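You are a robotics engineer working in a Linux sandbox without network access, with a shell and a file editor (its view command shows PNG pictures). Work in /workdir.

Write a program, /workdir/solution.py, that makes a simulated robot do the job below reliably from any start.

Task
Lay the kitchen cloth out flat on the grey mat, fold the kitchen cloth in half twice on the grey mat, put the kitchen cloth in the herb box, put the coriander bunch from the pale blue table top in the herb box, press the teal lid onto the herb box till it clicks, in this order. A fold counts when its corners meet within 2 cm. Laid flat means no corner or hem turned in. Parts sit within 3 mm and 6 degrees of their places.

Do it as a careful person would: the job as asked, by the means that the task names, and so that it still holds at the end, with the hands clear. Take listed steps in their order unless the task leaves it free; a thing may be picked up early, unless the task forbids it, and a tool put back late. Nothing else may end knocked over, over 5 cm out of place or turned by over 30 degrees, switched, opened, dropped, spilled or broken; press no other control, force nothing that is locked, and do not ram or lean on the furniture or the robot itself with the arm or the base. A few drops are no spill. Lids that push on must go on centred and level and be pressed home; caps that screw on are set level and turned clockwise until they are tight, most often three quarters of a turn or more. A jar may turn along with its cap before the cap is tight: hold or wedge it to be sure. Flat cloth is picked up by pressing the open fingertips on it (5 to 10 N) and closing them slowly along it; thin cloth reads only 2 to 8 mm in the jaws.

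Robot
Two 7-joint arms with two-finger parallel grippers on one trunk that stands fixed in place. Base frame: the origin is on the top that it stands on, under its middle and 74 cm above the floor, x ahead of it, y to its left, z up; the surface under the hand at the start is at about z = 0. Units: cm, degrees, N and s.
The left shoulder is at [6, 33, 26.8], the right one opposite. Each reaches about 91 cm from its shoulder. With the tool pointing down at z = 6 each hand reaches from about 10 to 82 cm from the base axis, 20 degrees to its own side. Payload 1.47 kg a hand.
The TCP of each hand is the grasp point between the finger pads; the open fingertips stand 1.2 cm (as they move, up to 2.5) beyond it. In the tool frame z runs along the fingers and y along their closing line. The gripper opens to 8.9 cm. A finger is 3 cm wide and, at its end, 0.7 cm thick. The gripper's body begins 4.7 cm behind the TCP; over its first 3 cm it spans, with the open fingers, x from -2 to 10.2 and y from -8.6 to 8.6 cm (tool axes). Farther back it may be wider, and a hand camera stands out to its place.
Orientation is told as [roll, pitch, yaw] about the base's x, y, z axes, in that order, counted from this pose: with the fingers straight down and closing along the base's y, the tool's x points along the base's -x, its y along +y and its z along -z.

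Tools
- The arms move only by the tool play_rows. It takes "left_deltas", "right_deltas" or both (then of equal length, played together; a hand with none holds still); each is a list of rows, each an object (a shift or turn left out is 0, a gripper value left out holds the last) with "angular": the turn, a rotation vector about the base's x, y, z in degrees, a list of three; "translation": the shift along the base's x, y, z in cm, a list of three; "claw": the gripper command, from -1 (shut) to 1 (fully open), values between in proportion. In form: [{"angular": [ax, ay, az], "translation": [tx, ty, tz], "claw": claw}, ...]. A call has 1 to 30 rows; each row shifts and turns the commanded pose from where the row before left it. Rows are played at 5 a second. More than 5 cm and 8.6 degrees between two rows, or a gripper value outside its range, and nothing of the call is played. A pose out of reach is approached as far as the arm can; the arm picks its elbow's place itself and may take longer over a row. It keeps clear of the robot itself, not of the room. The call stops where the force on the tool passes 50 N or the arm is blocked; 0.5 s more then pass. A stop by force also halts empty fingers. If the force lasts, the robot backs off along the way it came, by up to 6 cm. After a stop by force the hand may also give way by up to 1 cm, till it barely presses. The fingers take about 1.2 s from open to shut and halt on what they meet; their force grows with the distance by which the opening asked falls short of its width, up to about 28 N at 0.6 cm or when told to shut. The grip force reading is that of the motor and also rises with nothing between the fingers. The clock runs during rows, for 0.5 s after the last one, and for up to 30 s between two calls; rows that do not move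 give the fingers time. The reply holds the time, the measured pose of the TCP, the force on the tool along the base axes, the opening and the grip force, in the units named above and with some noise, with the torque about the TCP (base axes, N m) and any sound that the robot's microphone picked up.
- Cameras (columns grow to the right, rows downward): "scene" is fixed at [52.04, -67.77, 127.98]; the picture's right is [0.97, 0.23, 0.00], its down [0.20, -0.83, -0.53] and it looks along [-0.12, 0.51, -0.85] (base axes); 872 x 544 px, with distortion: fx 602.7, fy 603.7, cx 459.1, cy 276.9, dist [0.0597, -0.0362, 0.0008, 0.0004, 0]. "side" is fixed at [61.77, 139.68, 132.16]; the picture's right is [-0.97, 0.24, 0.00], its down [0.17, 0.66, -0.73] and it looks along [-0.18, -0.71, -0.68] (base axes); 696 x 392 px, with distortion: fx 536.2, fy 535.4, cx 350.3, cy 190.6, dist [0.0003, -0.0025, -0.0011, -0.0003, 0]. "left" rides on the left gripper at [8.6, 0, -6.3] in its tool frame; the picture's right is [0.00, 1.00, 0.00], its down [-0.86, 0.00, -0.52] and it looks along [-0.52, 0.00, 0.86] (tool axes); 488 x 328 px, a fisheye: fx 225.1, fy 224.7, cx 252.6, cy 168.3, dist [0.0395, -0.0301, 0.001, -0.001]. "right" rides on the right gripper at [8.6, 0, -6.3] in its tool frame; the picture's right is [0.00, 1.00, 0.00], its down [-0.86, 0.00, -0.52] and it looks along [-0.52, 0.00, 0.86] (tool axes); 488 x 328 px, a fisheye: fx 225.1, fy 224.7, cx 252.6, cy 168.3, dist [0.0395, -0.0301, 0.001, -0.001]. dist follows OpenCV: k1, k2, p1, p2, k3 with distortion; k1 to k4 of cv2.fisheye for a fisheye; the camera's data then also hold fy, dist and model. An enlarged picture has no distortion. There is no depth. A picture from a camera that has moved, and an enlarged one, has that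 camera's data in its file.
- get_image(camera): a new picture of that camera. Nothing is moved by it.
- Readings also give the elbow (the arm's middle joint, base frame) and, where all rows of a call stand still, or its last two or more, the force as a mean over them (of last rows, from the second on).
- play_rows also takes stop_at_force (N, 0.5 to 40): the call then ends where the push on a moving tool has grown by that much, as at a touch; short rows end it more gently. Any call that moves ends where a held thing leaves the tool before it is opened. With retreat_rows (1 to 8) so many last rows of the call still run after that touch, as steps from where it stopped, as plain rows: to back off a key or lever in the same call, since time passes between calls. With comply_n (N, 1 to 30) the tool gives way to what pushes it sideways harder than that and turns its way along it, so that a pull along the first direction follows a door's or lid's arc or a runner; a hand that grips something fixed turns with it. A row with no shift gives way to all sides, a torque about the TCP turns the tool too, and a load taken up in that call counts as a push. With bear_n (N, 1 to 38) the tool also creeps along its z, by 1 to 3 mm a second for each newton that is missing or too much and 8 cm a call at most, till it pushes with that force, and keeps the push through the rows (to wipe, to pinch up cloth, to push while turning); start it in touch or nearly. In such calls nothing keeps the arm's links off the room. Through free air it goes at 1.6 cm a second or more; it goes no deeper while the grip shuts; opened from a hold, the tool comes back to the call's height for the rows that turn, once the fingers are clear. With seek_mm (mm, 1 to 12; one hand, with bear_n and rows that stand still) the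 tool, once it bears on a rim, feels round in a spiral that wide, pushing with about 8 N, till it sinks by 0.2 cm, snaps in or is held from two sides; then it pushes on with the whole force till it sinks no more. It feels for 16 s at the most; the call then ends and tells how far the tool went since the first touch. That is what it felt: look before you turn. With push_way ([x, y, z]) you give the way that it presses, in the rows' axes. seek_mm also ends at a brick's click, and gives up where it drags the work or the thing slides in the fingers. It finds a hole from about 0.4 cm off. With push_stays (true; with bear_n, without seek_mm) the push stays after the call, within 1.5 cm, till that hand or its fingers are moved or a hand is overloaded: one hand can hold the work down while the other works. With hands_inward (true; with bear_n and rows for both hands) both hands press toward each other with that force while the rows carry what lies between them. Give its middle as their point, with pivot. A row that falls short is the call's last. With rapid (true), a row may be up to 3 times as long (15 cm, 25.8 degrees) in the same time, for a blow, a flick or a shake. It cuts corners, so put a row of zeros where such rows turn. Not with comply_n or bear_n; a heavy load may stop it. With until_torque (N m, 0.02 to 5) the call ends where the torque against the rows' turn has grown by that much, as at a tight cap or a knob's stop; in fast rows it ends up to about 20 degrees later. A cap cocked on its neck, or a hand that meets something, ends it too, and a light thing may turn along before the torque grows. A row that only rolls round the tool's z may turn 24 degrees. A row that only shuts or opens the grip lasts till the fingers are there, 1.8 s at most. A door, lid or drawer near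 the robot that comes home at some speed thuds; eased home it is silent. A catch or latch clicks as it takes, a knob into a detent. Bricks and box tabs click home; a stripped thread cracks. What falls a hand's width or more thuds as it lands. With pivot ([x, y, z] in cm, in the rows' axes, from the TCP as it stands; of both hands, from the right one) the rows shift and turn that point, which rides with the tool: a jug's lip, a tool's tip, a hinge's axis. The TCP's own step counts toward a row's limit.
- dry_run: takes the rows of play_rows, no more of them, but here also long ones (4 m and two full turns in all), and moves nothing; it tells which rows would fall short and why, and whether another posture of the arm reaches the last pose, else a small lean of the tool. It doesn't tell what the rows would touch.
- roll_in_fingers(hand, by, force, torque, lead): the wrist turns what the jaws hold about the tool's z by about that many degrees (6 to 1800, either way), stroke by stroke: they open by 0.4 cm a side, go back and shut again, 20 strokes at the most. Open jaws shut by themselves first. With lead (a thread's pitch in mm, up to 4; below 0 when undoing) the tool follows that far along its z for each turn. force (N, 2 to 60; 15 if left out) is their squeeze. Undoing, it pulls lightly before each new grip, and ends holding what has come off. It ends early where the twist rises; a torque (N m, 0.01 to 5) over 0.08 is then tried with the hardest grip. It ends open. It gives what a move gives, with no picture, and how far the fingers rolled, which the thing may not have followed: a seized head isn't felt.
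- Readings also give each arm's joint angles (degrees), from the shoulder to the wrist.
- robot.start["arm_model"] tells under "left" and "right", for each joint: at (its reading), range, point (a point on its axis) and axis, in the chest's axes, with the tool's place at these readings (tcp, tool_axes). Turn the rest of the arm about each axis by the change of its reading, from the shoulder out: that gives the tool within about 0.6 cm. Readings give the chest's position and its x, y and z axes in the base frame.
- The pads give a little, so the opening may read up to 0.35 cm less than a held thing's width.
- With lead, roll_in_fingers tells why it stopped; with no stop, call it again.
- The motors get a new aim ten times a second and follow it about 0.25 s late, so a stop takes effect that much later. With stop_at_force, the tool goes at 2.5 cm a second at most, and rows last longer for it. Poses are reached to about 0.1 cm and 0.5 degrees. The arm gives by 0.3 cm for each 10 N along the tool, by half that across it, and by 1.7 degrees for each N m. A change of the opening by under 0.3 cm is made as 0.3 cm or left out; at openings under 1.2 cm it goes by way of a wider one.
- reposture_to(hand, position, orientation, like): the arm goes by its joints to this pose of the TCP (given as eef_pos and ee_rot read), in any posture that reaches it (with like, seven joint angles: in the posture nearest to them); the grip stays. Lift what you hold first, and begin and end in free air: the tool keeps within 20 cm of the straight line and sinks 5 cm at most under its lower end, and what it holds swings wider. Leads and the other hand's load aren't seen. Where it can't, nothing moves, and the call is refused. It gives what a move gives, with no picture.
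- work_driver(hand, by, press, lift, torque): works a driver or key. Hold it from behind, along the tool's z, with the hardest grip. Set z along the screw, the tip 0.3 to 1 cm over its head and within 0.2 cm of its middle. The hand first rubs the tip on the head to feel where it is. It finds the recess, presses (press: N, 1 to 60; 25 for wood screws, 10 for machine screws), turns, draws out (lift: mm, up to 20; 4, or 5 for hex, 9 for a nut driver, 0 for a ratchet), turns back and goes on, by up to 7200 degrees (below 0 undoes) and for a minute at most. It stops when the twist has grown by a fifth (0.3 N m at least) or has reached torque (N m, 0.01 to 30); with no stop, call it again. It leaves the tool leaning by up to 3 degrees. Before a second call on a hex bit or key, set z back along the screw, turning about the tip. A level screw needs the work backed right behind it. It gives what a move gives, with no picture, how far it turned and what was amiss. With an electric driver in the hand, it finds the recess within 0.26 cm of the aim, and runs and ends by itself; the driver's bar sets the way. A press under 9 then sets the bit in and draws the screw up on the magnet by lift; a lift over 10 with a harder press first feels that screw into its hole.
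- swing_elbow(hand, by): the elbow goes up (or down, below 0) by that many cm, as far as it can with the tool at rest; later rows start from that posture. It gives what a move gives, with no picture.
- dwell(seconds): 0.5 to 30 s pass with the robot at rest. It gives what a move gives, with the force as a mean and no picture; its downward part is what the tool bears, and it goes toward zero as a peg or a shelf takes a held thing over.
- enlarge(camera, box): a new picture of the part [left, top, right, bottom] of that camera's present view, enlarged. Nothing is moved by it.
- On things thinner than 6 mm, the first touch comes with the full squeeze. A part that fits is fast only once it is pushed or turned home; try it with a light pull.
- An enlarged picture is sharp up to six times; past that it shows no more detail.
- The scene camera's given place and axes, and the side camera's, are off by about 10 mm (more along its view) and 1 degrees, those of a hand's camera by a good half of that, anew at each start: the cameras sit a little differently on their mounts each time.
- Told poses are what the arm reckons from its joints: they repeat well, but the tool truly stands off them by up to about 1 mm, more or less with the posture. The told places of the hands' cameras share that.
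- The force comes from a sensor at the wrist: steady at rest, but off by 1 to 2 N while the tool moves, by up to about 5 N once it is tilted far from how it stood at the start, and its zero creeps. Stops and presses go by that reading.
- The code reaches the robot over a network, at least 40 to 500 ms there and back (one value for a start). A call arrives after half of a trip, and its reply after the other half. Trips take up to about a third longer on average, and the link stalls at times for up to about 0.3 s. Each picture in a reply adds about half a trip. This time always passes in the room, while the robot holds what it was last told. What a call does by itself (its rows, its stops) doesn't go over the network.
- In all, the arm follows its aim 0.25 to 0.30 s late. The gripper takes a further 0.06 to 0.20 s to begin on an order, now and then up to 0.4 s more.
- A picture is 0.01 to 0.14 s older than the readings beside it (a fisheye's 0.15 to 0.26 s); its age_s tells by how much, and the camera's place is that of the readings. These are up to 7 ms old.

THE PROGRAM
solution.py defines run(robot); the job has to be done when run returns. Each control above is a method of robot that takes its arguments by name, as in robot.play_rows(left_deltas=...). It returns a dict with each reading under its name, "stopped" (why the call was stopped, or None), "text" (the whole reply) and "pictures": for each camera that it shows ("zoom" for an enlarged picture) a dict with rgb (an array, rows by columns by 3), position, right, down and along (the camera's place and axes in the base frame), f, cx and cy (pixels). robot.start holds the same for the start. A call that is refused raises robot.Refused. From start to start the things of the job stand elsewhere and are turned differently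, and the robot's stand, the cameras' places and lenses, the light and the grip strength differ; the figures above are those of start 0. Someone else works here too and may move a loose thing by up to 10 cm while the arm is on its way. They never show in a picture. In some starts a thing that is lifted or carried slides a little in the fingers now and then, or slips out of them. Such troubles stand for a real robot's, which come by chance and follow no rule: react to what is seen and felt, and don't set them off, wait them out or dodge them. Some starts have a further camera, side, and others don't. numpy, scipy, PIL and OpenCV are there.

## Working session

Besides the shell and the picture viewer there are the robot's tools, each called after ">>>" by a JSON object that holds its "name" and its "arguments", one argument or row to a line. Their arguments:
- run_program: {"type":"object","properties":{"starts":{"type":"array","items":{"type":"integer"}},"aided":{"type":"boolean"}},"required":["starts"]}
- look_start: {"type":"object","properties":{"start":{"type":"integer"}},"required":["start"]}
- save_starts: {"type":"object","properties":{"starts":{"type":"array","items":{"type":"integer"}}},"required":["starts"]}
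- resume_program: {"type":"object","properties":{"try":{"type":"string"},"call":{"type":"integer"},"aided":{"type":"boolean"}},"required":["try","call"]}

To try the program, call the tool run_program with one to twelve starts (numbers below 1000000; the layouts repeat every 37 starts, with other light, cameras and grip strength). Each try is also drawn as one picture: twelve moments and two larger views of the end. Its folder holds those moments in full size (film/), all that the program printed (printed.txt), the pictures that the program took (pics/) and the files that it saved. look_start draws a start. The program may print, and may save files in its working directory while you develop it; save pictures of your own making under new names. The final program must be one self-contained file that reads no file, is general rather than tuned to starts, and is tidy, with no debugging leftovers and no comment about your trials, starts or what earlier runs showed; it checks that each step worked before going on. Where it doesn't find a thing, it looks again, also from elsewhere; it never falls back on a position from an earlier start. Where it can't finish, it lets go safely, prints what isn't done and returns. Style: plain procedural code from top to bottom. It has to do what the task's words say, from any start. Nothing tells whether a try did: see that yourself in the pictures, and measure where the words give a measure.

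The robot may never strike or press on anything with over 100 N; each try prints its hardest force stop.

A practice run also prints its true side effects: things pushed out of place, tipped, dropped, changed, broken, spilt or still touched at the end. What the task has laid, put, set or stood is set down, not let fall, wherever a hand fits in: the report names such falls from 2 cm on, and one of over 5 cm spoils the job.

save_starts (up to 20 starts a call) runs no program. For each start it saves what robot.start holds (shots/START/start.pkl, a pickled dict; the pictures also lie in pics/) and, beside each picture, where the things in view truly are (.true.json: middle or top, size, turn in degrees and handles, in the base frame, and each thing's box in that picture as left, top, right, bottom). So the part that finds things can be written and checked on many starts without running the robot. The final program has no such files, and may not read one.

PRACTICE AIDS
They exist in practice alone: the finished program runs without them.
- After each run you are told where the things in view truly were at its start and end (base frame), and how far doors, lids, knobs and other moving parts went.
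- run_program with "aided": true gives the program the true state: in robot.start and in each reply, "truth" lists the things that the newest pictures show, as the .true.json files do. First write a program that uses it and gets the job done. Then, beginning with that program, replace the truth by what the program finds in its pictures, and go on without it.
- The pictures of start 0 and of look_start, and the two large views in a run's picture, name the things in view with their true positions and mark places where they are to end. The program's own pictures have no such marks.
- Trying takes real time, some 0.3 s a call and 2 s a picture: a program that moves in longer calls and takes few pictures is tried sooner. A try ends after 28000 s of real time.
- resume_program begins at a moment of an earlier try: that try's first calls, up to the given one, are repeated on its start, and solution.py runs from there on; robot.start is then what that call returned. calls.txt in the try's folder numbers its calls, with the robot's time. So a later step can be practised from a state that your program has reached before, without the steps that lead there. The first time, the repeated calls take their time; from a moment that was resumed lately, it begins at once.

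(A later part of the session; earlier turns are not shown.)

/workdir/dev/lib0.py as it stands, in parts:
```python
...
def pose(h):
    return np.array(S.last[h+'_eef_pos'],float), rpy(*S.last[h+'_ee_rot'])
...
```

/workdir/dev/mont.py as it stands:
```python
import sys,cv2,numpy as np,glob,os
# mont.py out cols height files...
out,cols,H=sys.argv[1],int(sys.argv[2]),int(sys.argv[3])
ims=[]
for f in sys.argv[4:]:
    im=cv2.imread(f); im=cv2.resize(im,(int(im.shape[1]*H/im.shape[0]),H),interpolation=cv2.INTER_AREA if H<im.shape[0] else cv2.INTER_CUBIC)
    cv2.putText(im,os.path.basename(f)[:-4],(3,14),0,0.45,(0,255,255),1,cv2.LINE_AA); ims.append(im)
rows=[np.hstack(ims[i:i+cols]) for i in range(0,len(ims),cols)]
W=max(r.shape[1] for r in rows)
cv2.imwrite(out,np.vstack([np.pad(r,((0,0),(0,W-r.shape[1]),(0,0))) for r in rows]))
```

```bash
cd /workdir; for d in runs/00[5-8]*; do echo $d; cut -c1-260 $d/printed.txt; done
```

```text
runs/005_start1
wall 10:21:15
corner 1 [29.5 37.1  1.5] -38.15722658736905
play 5.4s t 4.1 stopped None [([28.33, 37.88, 9.01], [0.0, 0.0, -38.3], [0.0, -0.2, 0.0], 4.41), ([36.28, -19.1, 36.02], [0.0, -35.0, 79.9], [-1.0, -0.8, -0.6], 8.89)] []
play 3.1s t 5.5 stopped None [([28.31, 38.07, 3.25], [-0.1, 0.1, -38.3], [-0.1, 0.3, 0.5], 4.41)] []
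play 46.0s t 14.0 stopped None [([28.34, 38.06, 2.72], [-0.1, 0.3, -38.2], [0.3, -0.4, 5.3], 0.27)] []
   pinch ([[19.5, 33.6, 0.1], [29.7, 37.0, 2.7], [22.2, 51.5, 1.3], [11.1, 42.2, 0.1]], 0.25, 6.5)
play 15.7s t 16.8 stopped None [([28.25, 38.04, 44.84], [0.1, -0.1, -38.2], [-0.3, -0.2, -0.2], 0.27)] []
   lift ([[25.8, 42.7, 24.7], [29.7, 36.9, 44.8], [26.7, 37.2, 17.1], [25.9, 44.0, 8.4]], 0.15, 44.9)
play 12.2s t 19.1 stopped None [([36.43, 11.06, 47.02], [-0.3, 0.3, -59.7], [0.2, 0.0, -0.3], 0.27)] []
   over ([[35.0, 13.9, 26.7], [37.3, 9.5, 47.0], [35.3, 7.7, 19.7], [34.2, 12.3, 10.4]], 0.14, 47.1)
   pic ([[35.0, 13.9, 26.7], [37.3, 9.5, 47.0], [35.3, 7.7, 19.7], [34.2, 12.3, 10.4]], 0.14, 47.1)
play 7.1s t 20.7 stopped None [([36.46, 11.04, 46.98], [-0.2, 0.0, -14.7], [-0.2, -0.3, -0.2], 0.27)] []
   pic ([[31.1, 12.9, 26.9], [38.3, 10.6, 47.0], [35.6, 10.3, 19.2], [29.5, 13.4, 10.6]], 0.15, 47.1)
play 7.7s t 22.2 stopped None [([36.48, 11.03, 47.03], [0.1, -0.3, 23.9], [0.3, -0.1, -0.1], 0.23)] []
   pic ([[31.5, 9.3, 26.7], [38.2, 11.8, 47.1], [36.6, 9.0, 19.5], [30.3, 8.0, 10.7]], 0.15, 47.2)
play 4.8s t 23.4 stopped None [([36.47, 11.03, 47.01], [-0.1, 0.3, 23.9], [0.1, 0.0, -0.1], 0.23)] []
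   pic ([[31.4, 10.5, 26.7], [38.2, 11.8, 47.1], [36.2, 9.5, 19.4], [30.6, 10.2, 10.5]], 0.14, 47.2)
wall 10:23:16 121.25040316581726
runs/005_start2
wall 10:21:08
corner 1 [29.1 44.3  0.1] -42.63375200854421
play 5.6s t 4.1 stopped None [([28.03, 45.36, 9.02], [0.1, 0.2, -42.5], [-0.1, 0.1, 0.1], 4.4), ([36.38, -9.15, 36.01], [0.0, -35.1, 79.8], [0.7, -1.2, -0.1], 8.88)] []
play 2.9s t 5.3 stopped None [([28.05, 45.31, 3.23], [-0.2, -0.2, -42.5], [-0.1, 0.0, 0.3], 4.4)] []
play 23.3s t 9.8 stopped None [([28.14, 45.38, 2.76], [0.0, -0.1, -42.6], [-0.2, -0.2, 6.6], 0.32)] []
   pinch ([[22.8, 40.8, 0.1], [30.4, 43.5, 2.1], [22.8, 57.5, 2.9], [11.5, 46.0, 0.1]], 0.28, 6.2)
play 15.5s t 12.4 stopped None [([27.79, 45.17, 44.7], [-0.1, 0.0, -42.8], [0.0, 0.0, 0.0], 0.32)] []
   lift ([[28.7, 50.1, 27.5], [30.1, 43.2, 44.1], [26.8, 42.4, 17.8], [21.6, 49.2, 8.8]], 0.14, 44.4)
play 10.5s t 14.5 stopped None [([36.39, 20.97, 47.06], [0.1, -0.1, -60.0], [-0.6, 0.1, -0.8], 0.32)] []
   over ([[40.9, 23.9, 29.6], [38.0, 18.4, 46.4], [37.4, 15.3, 21.2], [32.7, 22.0, 10.8]], 0.13, 46.7)
   pic ([[40.9, 23.9, 29.6], [38.0, 18.4, 46.4], [37.4, 15.3, 21.2], [32.7, 22.0, 10.8]], 0.13, 46.7)
play 6.4s t 15.9 stopped None [([36.45, 21.06, 47.07], [0.2, -0.2, -15.2], [0.0, 0.0, -0.2], 0.32)] []
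   pic ([[32.9, 26.3, 29.3], [39.4, 20.4, 46.3], [39.6, 23.8, 20.0], [29.2, 19.8, 11.0]], 0.17, 46.7)
play 6.9s t 17.4 stopped None [([36.42, 21.07, 47.1], [0.1, 0.0, 30.2], [0.3, -0.2, -0.2], 0.32)] []
   pic ([[30.2, 22.2, 28.4], [39.0, 22.7, 46.2], [37.1, 22.2, 19.7], [34.6, 14.1, 10.9]], 0.15, 46.8)
play 5.9s t 18.6 stopped None [([36.45, 21.03, 47.08], [-0.2, 0.1, 49.4], [0.1, -0.1, -0.1], 0.32)] []
   pic ([[30.3, 19.9, 28.1], [38.3, 23.5, 46.1], [37.4, 22.9, 19.8], [36.4, 14.6, 10.8]], 0.15, 46.8)
wall 10:22:42 93.44052219390869
runs/005_start3
wall 10:21:11
corner 2 [35.3 54.7  0.4] 75.4257838019613
play 6.8s t 4.3 stopped None [([34.93, 53.2, 8.94], [-0.2, 0.0, 75.4], [-0.1, 0.0, 0.0], 4.41), ([36.33, -19.06, 36.0], [0.2, -35.1, 79.8], [0.0, 0.3, 0.2], 8.87)] []
play 3.5s t 6.2 stopped None [([34.87, 53.25, 3.21], [-0.2, 0.1, 75.4], [-0.1, -0.3, 0.4], 4.41)] []
play 19.8s t 10.6 stopped None [([34.99, 53.32, 2.57], [0.0, 0.0, 75.2], [0.5, -0.5, 4.1], 0.23)] []
   pinch ([[30.0, 35.9, 0.6], [38.6, 39.2, 0.1], [35.4, 54.9, 1.4], [20.9, 42.0, 0.3]], 0.25, 5.5)
play 15.9s t 13.9 stopped None [([34.76, 53.19, 44.72], [0.0, 0.0, 75.3], [-0.1, -0.1, -0.5], 0.23)] []
   lift ([[33.0, 49.3, 11.7], [37.5, 46.0, 17.0], [35.2, 54.7, 43.5], [30.1, 53.5, 25.5]], 0.15, 44.3)
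play 23.3s t 18.0 stopped None [([36.39, 10.9, 46.92], [0.1, -0.2, -60.1], [-0.1, 0.1, -0.4], 0.23)] []
   over ([[34.6, 9.3, 8.6], [32.0, 10.8, 15.5], [37.1, 9.7, 45.6], [39.4, 10.0, 26.9]], 0.11, 45.9)
   pic ([[34.6, 9.3, 8.6], [32.0, 10.8, 15.5], [37.1, 9.7, 45.6], [39.4, 10.0, 26.9]], 0.11, 45.9)
play 7.8s t 20.2 stopped None [([36.4, 10.91, 47.03], [0.0, 0.1, -14.8], [0.0, 0.1, -0.2], 0.23)] []
   pic ([[34.4, 8.2, 8.6], [31.9, 7.1, 15.6], [37.8, 10.5, 45.7], [34.8, 17.4, 26.6]], 0.12, 46.0)
play 8.2s t 22.3 stopped None [([36.39, 10.96, 46.95], [-0.1, 0.2, 23.7], [-0.1, -0.3, -0.5], 0.23)] []
   pic ([[35.3, 8.9, 8.2], [35.7, 6.0, 15.4], [37.7, 11.5, 45.6], [29.4, 14.0, 26.5]], 0.13, 45.9)
play 5.2s t 24.0 stopped None [([36.39, 10.98, 46.95], [-0.2, 0.1, 23.8], [-0.1, -0.1, -0.3], 0.23)] []
   pic ([[35.0, 10.2, 8.2], [34.5, 6.8, 15.2], [37.7, 11.5, 45.6], [30.9, 15.5, 26.6]], 0.12, 45.9)
wall 10:23:05 113.67385339736938
runs/005_start4
wall 10:21:08
corner 3 [17.4 52.8  0.2] -62.19854122006586
play 4.5s t 2.7 stopped None [([24.51, 43.37, 18.77], [0.1, 0.2, -40.4], [-0.1, -0.3, -0.2], 4.48), ([37.19, -14.74, 34.64], [5.8, -24.7, 53.4], [-0.1, 0.1, 0.1], 8.88)] []
play 1.5s t 3.8 stopped None [([24.53, 43.37, 18.67], [0.1, 0.3, -40.4], [-0.3, -0.2, -0.4], 4.48)] []
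play 1.9s t 5.1 stopped None [([24.6, 43.26, 18.35], [0.1, 0.3, -40.4], [-0.5, -0.1, -0.2], 4.48)] []
   pinch ([[16.8, 34.8, 0.1], [25.2, 31.7, 0.1], [29.5, 47.7, 0.1], [17.4, 52.8, 0.2]], 0.32, 4.6)
play 3.1s t 7.2 stopped None [([18.06, 51.56, 44.85], [-0.2, 0.0, -40.3], [-0.1, -0.3, 0.0], 4.48)] []
   lift ([[16.8, 34.8, 0.1], [25.2, 31.7, 0.1], [29.5, 47.7, 0.1], [17.4, 52.8, 0.2]], 0.32, 4.6)
play 4.5s t 10.3 stopped None [([36.39, 11.08, 47.03], [0.0, 0.4, -60.2], [0.2, 0.2, -0.2], 4.48)] []
   over ([[16.8, 34.8, 0.1], [25.2, 31.7, 0.1], [29.5, 47.7, 0.1], [17.4, 52.8, 0.2]], 0.32, 4.6)
   pic ([[16.8, 34.8, 0.1], [25.2, 31.7, 0.1], [29.5, 47.7, 0.1], [17.4, 52.8, 0.2]], 0.32, 4.6)
play 1.7s t 11.8 stopped None [([36.42, 11.02, 47.03], [0.5, 0.1, -14.8], [-0.1, -0.3, -0.3], 4.48)] []
   pic ([[16.8, 34.8, 0.1], [25.2, 31.7, 0.1], [29.5, 47.7, 0.1], [17.4, 52.8, 0.2]], 0.32, 4.6)
play 2.2s t 13.3 stopped None [([36.33, 10.99, 47.04], [0.3, 0.2, 30.4], [-0.1, -0.3, -0.3], 4.48)] []
   pic ([[16.8, 34.8, 0.1], [25.2, 31.7, 0.1], [29.5, 47.7, 0.1], [17.4, 52.8, 0.2]], 0.32, 4.6)
play 2.0s t 14.8 stopped None [([36.34, 10.98, 47.02], [0.3, 0.0, 75.2], [0.1, -0.2, 0.0], 4.48)] []
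   pic ([[16.8, 34.8, 0.1], [25.2, 31.7, 0.1], [29.5, 47.7, 0.1], [17.4, 52.8, 0.2]], 0.32, 4.6)
wall 10:21:44 35.23858189582825
```

```bash
cd /workdir; ls runs/005_start1/pics/*.png runs/005_start1/film; python3 dev/mont.py /tmp/m.png 4 330 $(for s in 1 2 3; do ls runs/005_start$s/pics/01?_right.png runs/005_start$s/pics/00[5-9]_right.png 2>/dev/null| sort; done)
```

```text
runs/005_start1/pics/000_left.png
runs/005_start1/pics/000_right.png
runs/005_start1/pics/000_scene.png
runs/005_start1/pics/000_side.png
runs/005_start1/pics/002_left.png
runs/005_start1/pics/007_left.png
runs/005_start1/pics/011_right.png
runs/005_start1/pics/013_right.png
runs/005_start1/pics/015_right.png
runs/005_start1/pics/017_right.png
runs/005_start1/pics/018_zoom.png

runs/005_start1/film:
00_0s.png
01_0s.png
02_6s.png
03_6s.png
04_6s.png
05_14s.png
06_14s.png
07_19s.png
08_19s.png
09_19s.png
10_24s.png
11_24s.png
```

View /workdir/runs/005_start3/film.png

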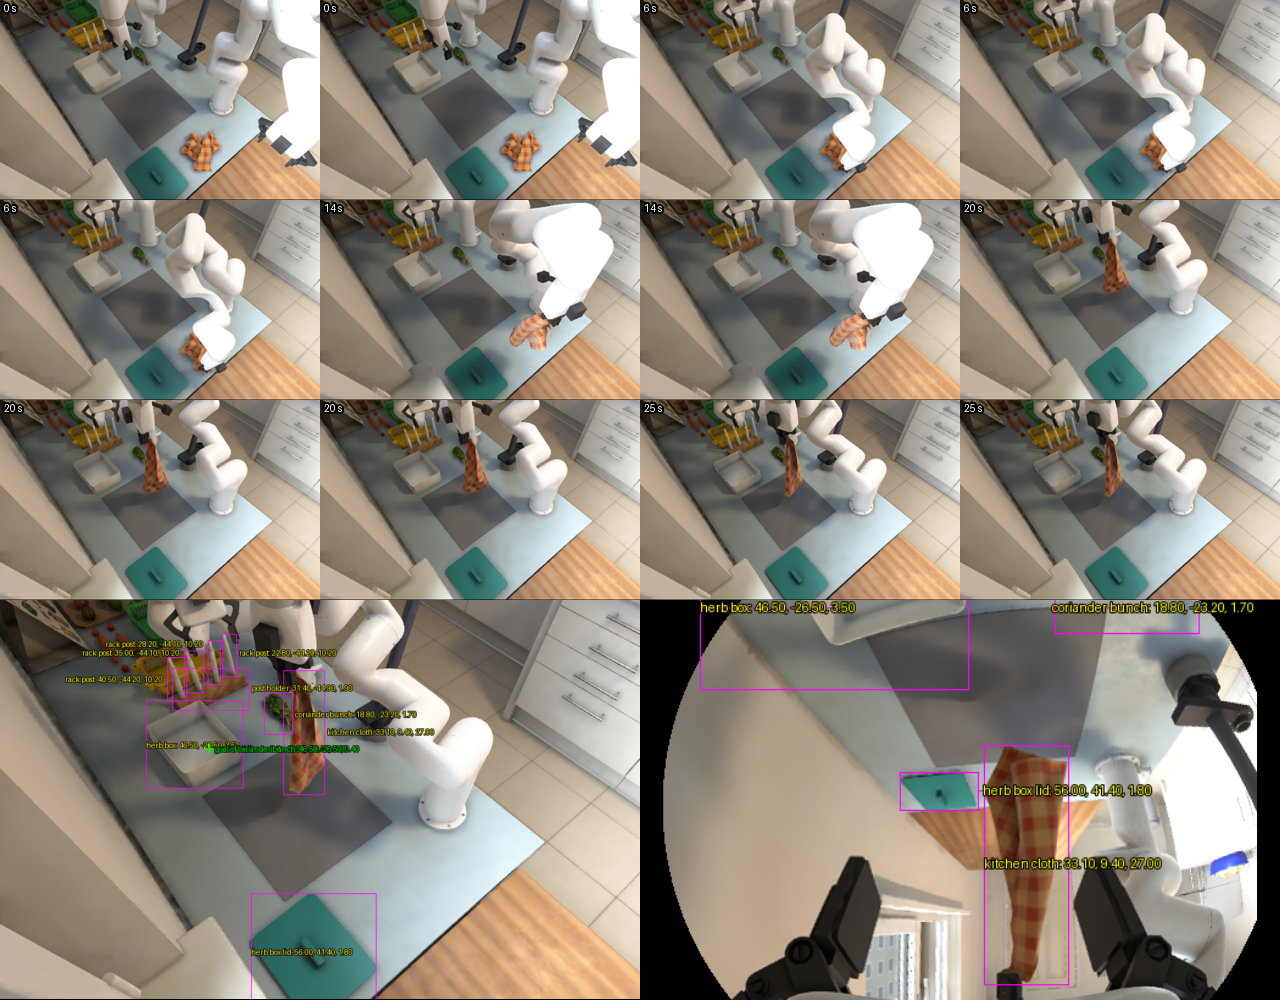

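View /tmp/m.png

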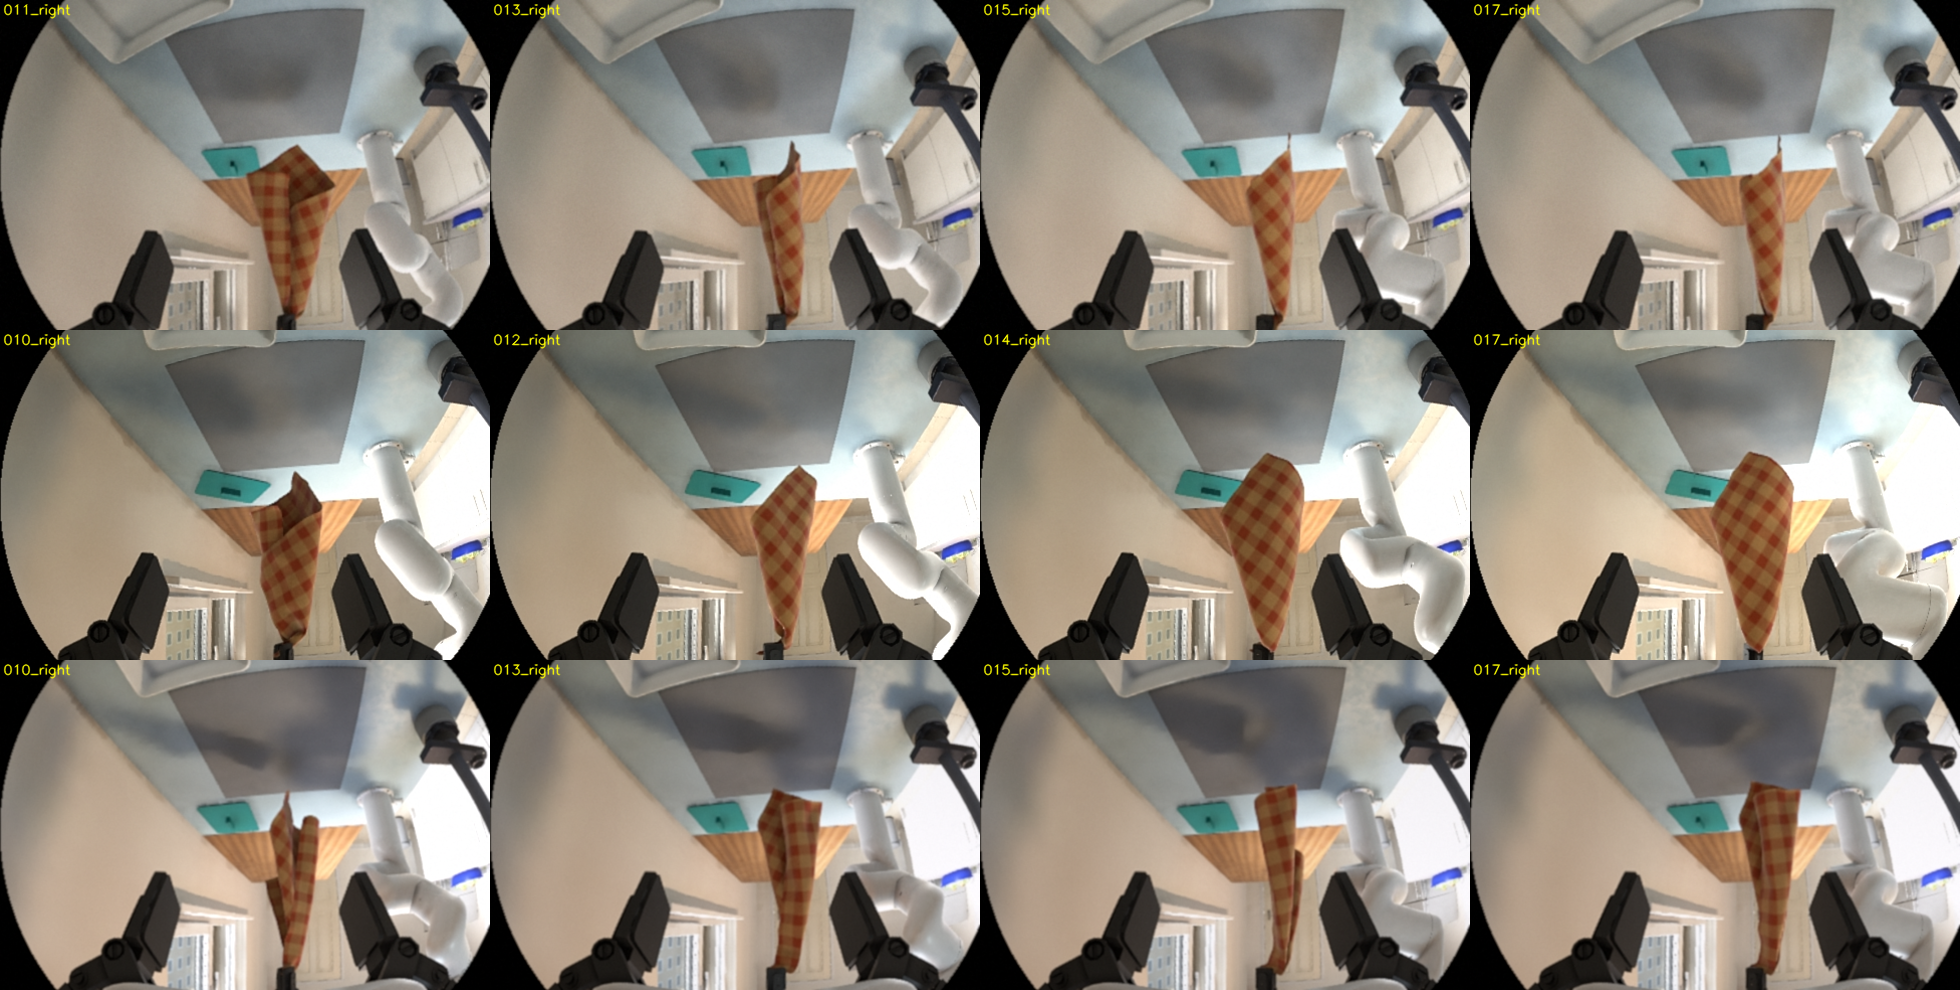

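```bash
cd /workdir; python3 - <<'E'
import pickle,numpy as np,json,glob
for i in range(0,40):
    s=pickle.load(open(f'shots/{i}/start.pkl','rb'))
    th={}
    for f in glob.glob(f'shots/{i}/pics/*.true.json'):
        for t in json.load(open(f))['things']:
            th[t['name']+('T' if 'top' in t else '')]=t
    c=th['kitchen cloth']
    print(i,np.round(s['left_joint angles']).astype(int),np.round(s['right_joint angles']).astype(int), np.round(np.array(c['own_corners'])-[*c['centre'][:2],0]).astype(int).tolist())
E
tail -3 runs/005_start3/calls.txt
```

```text
0 [-82 -20  62 113  18  77 154] [  36  -10    4  120    1   71 -141] [[-4, -9, 0], [4, -8, 0], [-2, 6, 0], [-11, 2, 0]]
1 [-54 -34  42 130  23  78 158] [  36   -9    4  111    1   78 -140] [[-2, -10, 0], [8, -7, 2], [1, 8, 1], [-10, -1, 0]]
2 [-61 -23  28 122  11  78 142] [  44    3    4   98    0   79 -132] [[-3, -8, 0], [6, -6, 0], [0, 8, 3], [-11, -4, 0]]
3 [-28 -16 -23 109  -6  86 130] [  38   -8    4  110    0   77 -139] [[-3, -9, 1], [6, -6, 0], [3, 10, 0], [-11, -3, 0]]
4 [  81  -53  -40  121  -32  102 -134] [  36  -10    4  112    1   78 -140] [[-6, -7, 0], [2, -10, 0], [6, 6, 0], [-6, 11, 0]]
5 [  80  -53  -42  126  -33   97 -134] [  56  -18  -18  113   -6   85 -140] [[-3, -10, 0], [6, -7, 0], [2, 8, 0], [-6, -1, 0]]
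6 [-41 -32  16 124   8  87 152] [  14   20   26   81   -9   80 -140] [[-6, -8, 0], [2, -9, 0], [3, 8, 0], [-10, 1, 0]]
7 [-33 -18  10 117   3  81 156] [  44    3    4  104    0   73 -132] [[-4, -10, 0], [4, -9, 0], [3, 7, 0], [-6, 1, 0]]
8 [  68  -42  -41  132  -27   83 -141] [  36  -10    4  111    1   79 -140] [[-2, -5, 0], [6, -5, 0], [0, 7, 4], [-11, -4, 0]]
9 [-44 -22  12 126   5  75 146] [  44    3    4  100    0   77 -132] [[-5, -9, 0], [4, -8, 0], [2, 6, 0], [-12, 3, 2]]
10 [  47  -40  -28  133  -18   84 -153] [  27    8   13   88   -2   85 -140] [[-3, -9, 0], [4, -7, 0], [1, 8, 0], [-12, 5, 1]]
11 [-44 -28  20 124   9  83 152] [  44    6    7  100   -1   74 -129] [[-5, -8, 0], [4, -9, 0], [2, 6, 3], [-10, 3, 0]]
12 [  60  -40  -44  128  -27   83 -153] [  37   -8    4  111    1   76 -139] [[-4, -7, 0], [5, -6, 0], [-1, 6, 4], [-12, -2, 0]]
13 [-41 -15  12 113   3  82 150] [  45    7    6   92   -1   81 -129] [[-3, -9, 0], [5, -8, 0], [0, 7, 0], [-12, 4, 0]]
14 [  63  -40  -26  128  -16   90 -137] [  46  -14   -8  113   -2   81 -141] [[-1, -9, 0], [7, -7, 0], [0, 9, 0], [-11, 0, 0]]
15 [-68 -21  39 119  13  78 146] [  33   12    9   92   -2   77 -137] [[-2, -10, 0], [6, -6, 0], [-1, 6, 3], [-12, 0, 0]]
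16 [-60 -19  34 127  11  70 149] [  45   -6   -2  109    0   77 -137] [[0, -10, 0], [7, -5, 0], [-1, 9, 0], [-9, -4, 0]]
17 [  75  -55  -48  128  -38   94 -141] [  41  -13   -2  115    0   77 -141] [[-2, -9, 0], [4, -7, 0], [0, 7, 0], [-12, 8, 1]]
18 [-30 -13  10 112   2  80 160] [  34   13    9   87   -2   80 -137] [[-5, -8, 0], [3, -7, 0], [6, 8, 0], [-9, 1, 0]]
19 [  39  -14  -14  124   -3   69 -153] [  80  -32  -48  125  -24   78 -139] [[-6, -8, 0], [4, -10, 0], [1, 7, 0], [-10, 10, 1]]
20 [-36 -29  18 131   9  78 158] [  30   10   12   90   -2   80 -138] [[-1, -7, 0], [6, -4, 0], [-1, 6, 5], [-12, -5, 0]]
21 [-72 -16  44 115  11  77 148] [  32   11    9   84   -2   85 -138] [[-3, -8, 0], [4, -7, 0], [4, 8, 0], [-11, 3, 0]]
22 [-70 -24  37 127  15  73 140] [  40   18    7   87   -2   75 -133] [[-4, -8, 1], [7, -7, 0], [3, 6, 1], [-9, -4, 0]]
23 [-51 -24  17 115   7  88 145] [  46    5    4   99    0   76 -130] [[-6, -9, 0], [2, -9, 0], [5, 7, 0], [-9, 2, 0]]
24 [  70  -40  -47  132  -28   79 -144] [  36  -10    4  112    0   78 -140] [[0, -11, 0], [6, -7, 0], [0, 8, 0], [-8, -1, 0]]
25 [-45 -22  12 124   5  78 145] [  11   21   28   81  -10   80 -141] [[-3, -9, 0], [3, -10, 0], [-4, 7, 0], [-11, 4, 0]]
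26 [-76 -22  50 121  17  74 147] [  46    6    4   95    0   79 -130] [[-8, -5, 1], [2, -8, 0], [3, 7, 0], [-10, 2, 0]]
27 [-37 -31  19 129  10  80 158] [  32   11   10   80   -2   89 -139] [[-2, -10, 0], [5, -7, 0], [4, 10, 1], [-5, -2, 0]]
28 [-37 -21   1 114   0  87 144] [  44    4    5   91    0   85 -131] [[-4, -9, 1], [3, -8, 0], [3, 8, 0], [-10, 10, 1]]
29 [  40  -15  -14  120   -4   74 -153] [  59  -25  -21  118   -9   85 -140] [[-3, -9, 0], [5, -7, 0], [0, 8, 0], [-13, 6, 1]]
30 [-66 -19  41 121  13  74 150] [  45    4    4   94    0   82 -131] [[-2, -9, 0], [8, -6, 0], [2, 8, 0], [-9, 2, 0]]
31 [  82  -48  -45  124  -32   94 -134] [  36   -6   -6  116   -1   70 -150] [[0, -10, 0], [5, -6, 0], [-1, 7, 2], [-12, 1, 0]]
32 [  79  -48  -49  124  -34   92 -140] [  36  -10    3  114    1   77 -141] [[-3, -9, 0], [5, -6, 0], [2, 8, 0], [-13, 3, 0]]
33 [  79  -57  -42  129  -35   99 -133] [  38  -11    1  116    0   75 -141] [[-3, -10, 0], [5, -7, 0], [0, 7, 0], [-10, -1, 0]]
34 [-99 -19  36 119  11  77 112] [  38   -7    4  111    0   76 -138] [[-4, -10, 1], [5, -8, 0], [2, 8, 0], [-12, 6, 2]]
35 [-67 -21  38 123  14  75 146] [  46    7    5   90   -1   84 -129] [[-5, -7, 0], [5, -9, 0], [7, 8, 0], [-8, 4, 0]]
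36 [  72  -47  -41  128  -29   90 -139] [  40  -12   -1  120    0   72 -141] [[-1, -10, 0], [5, -6, 0], [1, 8, 0], [-10, -3, 0]]
37 [  70  -52  -38  127  -29   97 -139] [  24    6   14   88   -1   86 -142] [[-4, -9, 0], [4, -8, 0], [-2, 6, 0], [-11, 3, 0]]
38 [  83  -41  -47  123  -29   88 -135] [  36   -9    4  115    1   74 -140] [[-2, -10, 0], [8, -7, 2], [1, 8, 1], [-10, -1, 0]]
39 [-45 -21  14 121   5  80 147] [  30    9   11   90   -2   81 -139] [[-3, -8, 0], [6, -6, 0], [0, 8, 3], [-11, -4, 0]]
13 24.0 s play_rows
14 24.4 s get_image
15 25.1 s enlarge
```

```bash
cd /workdir; cat > dev/kin.py <<'E'
import numpy as np,pickle
from scipy.spatial.transform import Rotation as Rot
s=pickle.load(open('/workdir/shots/0/start.pkl','rb'))
DOWN=np.diag([-1.,1,-1])
def rotation(p): return Rot.from_rotvec([p[5],-p[4],0],degrees=True).as_matrix()@Rot.from_euler('z',p[3],degrees=True).as_matrix()@DOWN
def fk(h,q):
    m=s['arm_model'][h]; R=np.eye(3); t=np.array(s['chest position'],float); pts=[];axs=[]
    for a,p,d in zip(np.array(m['axis']),np.array(m['point']),np.array(q)-m['at']):
        pts.append(R@p+t); axs.append(R@a)
        Q=Rot.from_rotvec(a/np.linalg.norm(a)*d,degrees=True).as_matrix()
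        t=t+R@(p-Q@p); R=R@Q
    return R@m['tcp']+t,R@np.array(m['tool_axes']).T,np.array(pts),np.array(axs)
def ik(h,pose):
    m=s['arm_model'][h]; sh=np.array(m['point'][0]); sg=np.sign(m['axis'][0][2])
    az=np.degrees(np.arctan2(pose[1]-sh[1],pose[0]-sh[0]))
    q=np.array([sg*az,10,0,110,0,60,sg*(az-pose[3]-180)],float); Rt=rotation(pose)
    lo,hi=np.array(m['range']).T
    for i in range(60):
        p,R,pts,axs=fk(h,q)
        e=np.r_[pose[:3]-p,20*Rot.from_matrix(Rt@R.T).as_rotvec()]
        J=np.vstack([np.cross(axs,p-pts).T,20*axs.T]); J[:,2]=0
        dq=np.degrees(J.T@np.linalg.solve(J@J.T+np.eye(6),e))
        q=np.clip(q+np.clip(dq,-15,15),lo,hi)
        if np.linalg.norm(e)<.02: break
    return q,np.linalg.norm(e)
if __name__=='__main__':
    np.set_printoptions(precision=1,suppress=True,linewidth=150)
    s2=pickle.load(open('/workdir/shots/4/start.pkl','rb'))
    for h in('left','right'):
        p,R,pts,axs=fk(h,s2[h+'_joint angles']); print(p,s2[h+'_eef_pos'],pts[3],s2[h+'_elbow'])
    for z in(3,10,20,40,50):
        for r in (12,16,19,22,25,30,40,50,60,65,68,70,72):
            q,e=ik('left',np.array([6+r,33,z,-180,0,0])); print(z,r,q,round(e,1),fk('left',q)[2][3])
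    print(ik('right',np.array([36,-5,30,-180,20,0])))
E
python3 dev/kin.py
```

```text
[36.5 28.5 36.8] [36.52, 28.44, 36.72] [ 6.1 54.2 47.7] [6.1, 54.22, 47.7]
[38.8 -5.3 32.1] [38.77, -5.3, 32.04] [  5.9 -32.6  56.6] [5.88, -32.61, 56.58]
3 12 [  -0.1 -116.     0.   181.    -0.   107.5   -0.1] 14.1 [-22.7  33.   18.7]
3 16 [ -0.  -62.4   0.  181.   -0.   49.1  -0. ] 12.8 [-17.6  33.   45.1]
3 19 [ -0.  -33.8   0.  181.   -0.   28.8  -0. ] 4.4 [-6.  33.  54.1]
3 22 [ -0.  -22.8   0.  178.9  -0.   23.8  -0. ] 0.0 [-0.5 33.  55.9]
3 25 [ -0.  -15.3   0.  173.1  -0.   22.2  -0. ] 0.0 [ 3.3 33.  56.5]
3 30 [ -0.   -5.6   0.  163.5  -0.   22.1  -0. ] 0.0 [ 8.3 33.  56.5]
3 40 [ -0.    9.8   0.  143.6  -0.   26.6  -0. ] 0.0 [16.1 33.  54.8]
3 50 [ -0.   23.8   0.  121.7  -0.   34.5  -0. ] 0.0 [22.6 33.  51.5]
3 60 [-0.  39.2  0.  95.4  0.  45.4 -0. ] 0.0 [28.6 33.  46.2]
3 65 [-0.  48.7  0.  78.6  0.  52.8 -0. ] 0.0 [31.4 33.  42.2]
3 68 [-0.  55.8  0.  65.7  0.  58.5 -0. ] 0.0 [33.1 33.  39. ]
3 70 [-0.  61.9  0.  54.6  0.  63.5 -0. ] 0.0 [34.3 33.  36. ]
3 72 [-0.  71.7  0.  36.5  0.  71.8 -0. ] 0.0 [35.4 33.  31. ]
10 12 [  -0.1 -104.7    0.   181.    -0.    94.5   -0.1] 7.8 [-23.7  33.   24.4]
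10 16 [ -0.  -72.    0.  181.   -0.   67.2  -0. ] 3.7 [-20.3  33.   40.9]
10 19 [ -0.  -55.5   0.  180.1  -0.   55.4  -0. ] 0.0 [-15.2  33.   47.8]
10 22 [ -0.  -43.3   0.  175.1  -0.   48.1  -0. ] 0.0 [-10.3  33.   51.8]
10 25 [ -0.  -33.5   0.  169.9  -0.   43.6  -0. ] 0.0 [-5.8 33.  54.2]
10 30 [ -0.  -20.6   0.  160.9  -0.   39.7  -0. ] 0.0 [ 0.6 33.  56.1]
10 40 [ -0.   -1.1   0.  141.7  -0.   39.4  -0. ] 0.0 [10.7 33.  56.2]
10 50 [ -0.   15.5   0.  120.   -0.   44.5  -0. ] 0.0 [18.9 33.  53.7]
10 60 [-0.  32.6  0.  93.6  0.  53.8 -0. ] 0.0 [26.2 33.  48.7]
10 65 [-0.  42.9  0.  76.5  0.  60.6 -0. ] 0.0 [29.7 33.  44.7]
10 68 [-0.  50.5  0.  63.2  0.  66.2 -0. ] 0.0 [31.9 33.  41.4]
10 70 [-0.  57.3  0.  51.3  0.  71.4 -0. ] 0.0 [33.5 33.  38.2]
10 72 [-0.  72.   0.  24.6  0.  83.4 -0. ] 0.0 [35.5 33.  30.9]
20 12 [ -0.1 -86.7   0.  171.3  -0.   95.4  -0.1] 0.0 [-23.   33.   33.8]
20 16 [ -0.  -72.8   0.  168.7  -0.   84.1  -0. ] 0.0 [-20.5  33.   40.5]
20 19 [ -0.  -62.9   0.  165.9  -0.   77.   -0. ] 0.0 [-17.7  33.   44.8]
20 22 [ -0.  -53.6   0.  162.5  -0.   71.1  -0. ] 0.0 [-14.5  33.   48.4]
20 25 [ -0.  -45.2   0.  158.6  -0.   66.5  -0. ] 0.0 [-11.1  33.   51.2]
20 30 [ -0.  -32.5   0.  151.3  -0.   61.3  -0. ] 0.0 [-5.4 33.  54.3]
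20 40 [ -0.  -11.3   0.  133.9  -0.   57.4  -0. ] 0.0 [ 5.4 33.  56.6]
20 50 [ -0.    7.3   0.  112.9  -0.   59.8  -0. ] 0.0 [14.9 33.  55.2]
20 60 [-0.  26.6  0.  85.9  0.  67.4 -0. ] 0.0 [23.8 33.  50.7]
20 65 [-0.  38.5  0.  67.1  0.  74.3 -0. ] 0.0 [28.3 33.  46.5]
20 68 [-0.  48.4  0.  50.6  0.  81.  -0. ] 0.0 [31.4 33.  42.4]
20 70 [-0.  63.9  0.  22.9  0.  93.1 -0. ] 0.0 [34.6 33.  35. ]
20 72 [ -0.   73.3   0.   17.8   0.  100.6  -0. ] 1.6 [35.5 33.  30.2]
40 12 [ -0.  -64.3   0.  131.5  -0.  112.8  -0.1] 0.0 [-18.2  33.   44.2]
40 16 [ -0.  -57.5   0.  130.   -0.  107.5  -0. ] 0.0 [-15.9  33.   47. ]
40 19 [ -0.  -52.2   0.  128.3  -0.  103.9  -0. ] 0.0 [-14.   33.   48.9]
40 22 [ -0.  -46.8   0.  126.1  -0.  100.7  -0. ] 0.0 [-11.8  33.   50.7]
40 25 [ -0.  -41.4   0.  123.4  -0.   97.9  -0. ] 0.0 [-9.5 33.  52.3]
40 30 [ -0.  -32.2   0.  117.9  -0.   94.2  -0. ] 0.0 [-5.2 33.  54.4]
40 40 [ -0.  -13.5   0.  102.8  -0.   90.7  -0. ] 0.0 [ 4.2 33.  56.5]
40 50 [-0.   6.6  0.  80.7 -0.  92.7 -0. ] 0.0 [14.6 33.  55.3]
40 60 [ -0.   38.9   0.   32.3   0.  108.7  -0. ] 0.0 [28.5 33.  46.3]
40 65 [ -0.   64.5   0.   20.    0.  128.1  -0. ] 15.6 [34.7 33.  34.7]
40 68 [ -0.   75.3   0.   20.    0.  143.3  -0. ] 31.4 [35.6 33.  29.2]
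40 70 [  0.1  79.7   0.   20.   -0.8 149.8  -1.5] 37.7 [35.7 33.  26.9]
40 72 [  0.9  79.4   0.   20.   -7.7 150.  -10.9] 38.6 [35.7 32.5 27.1]
50 12 [ -0.  -51.5   0.  107.6  -0.  123.9  -0. ] 0.0 [-13.7  33.   49.2]
50 16 [ -0.  -46.    0.  106.2  -0.  119.8  -0. ] 0.0 [-11.5  33.   50.9]
50 19 [ -0.  -41.6   0.  104.6  -0.  117.   -0. ] 0.0 [-9.6 33.  52.2]
50 22 [ -0.  -37.1   0.  102.4  -0.  114.6  -0. ] 0.0 [-7.5 33.  53.4]
50 25 [ -0.  -32.3   0.   99.8  -0.  112.5  -0. ] 0.0 [-5.3 33.  54.4]
50 30 [ -0.  -24.    0.   94.1  -0.  109.9  -0. ] 0.0 [-1.2 33.  55.7]
50 40 [ -0.   -5.5   0.   77.1  -0.  108.4  -0. ] 0.0 [ 8.4 33.  56.5]
50 50 [ -0.   20.9   0.   42.3   0.  116.8  -0. ] 0.0 [21.3 33.  52.3]
50 60 [ -0.   60.7   0.   20.    0.  148.9  -0. ] 24.1 [34.1 33.  36.6]
50 65 [  0.   72.5   0.   20.   -0.4 150.   -0.6] 36.2 [35.5 33.  30.6]
50 68 [  1.2  72.8   0.   20.   -8.  150.  -11.3] 37.8 [35.5 32.4 30.4]
50 70 [  1.2  76.8   0.   20.   -8.5 150.  -11.9] 42.1 [35.7 32.4 28.4]
50 72 [  1.4  78.1   0.   20.  -10.  150.  -14.7] 44.3 [35.7 32.3 27.7]
(array([ 50.4, -23.6,   0. , 132.8, -17.9,  59. ,  58.1]), np.float64(0.0011476793035596993))
```

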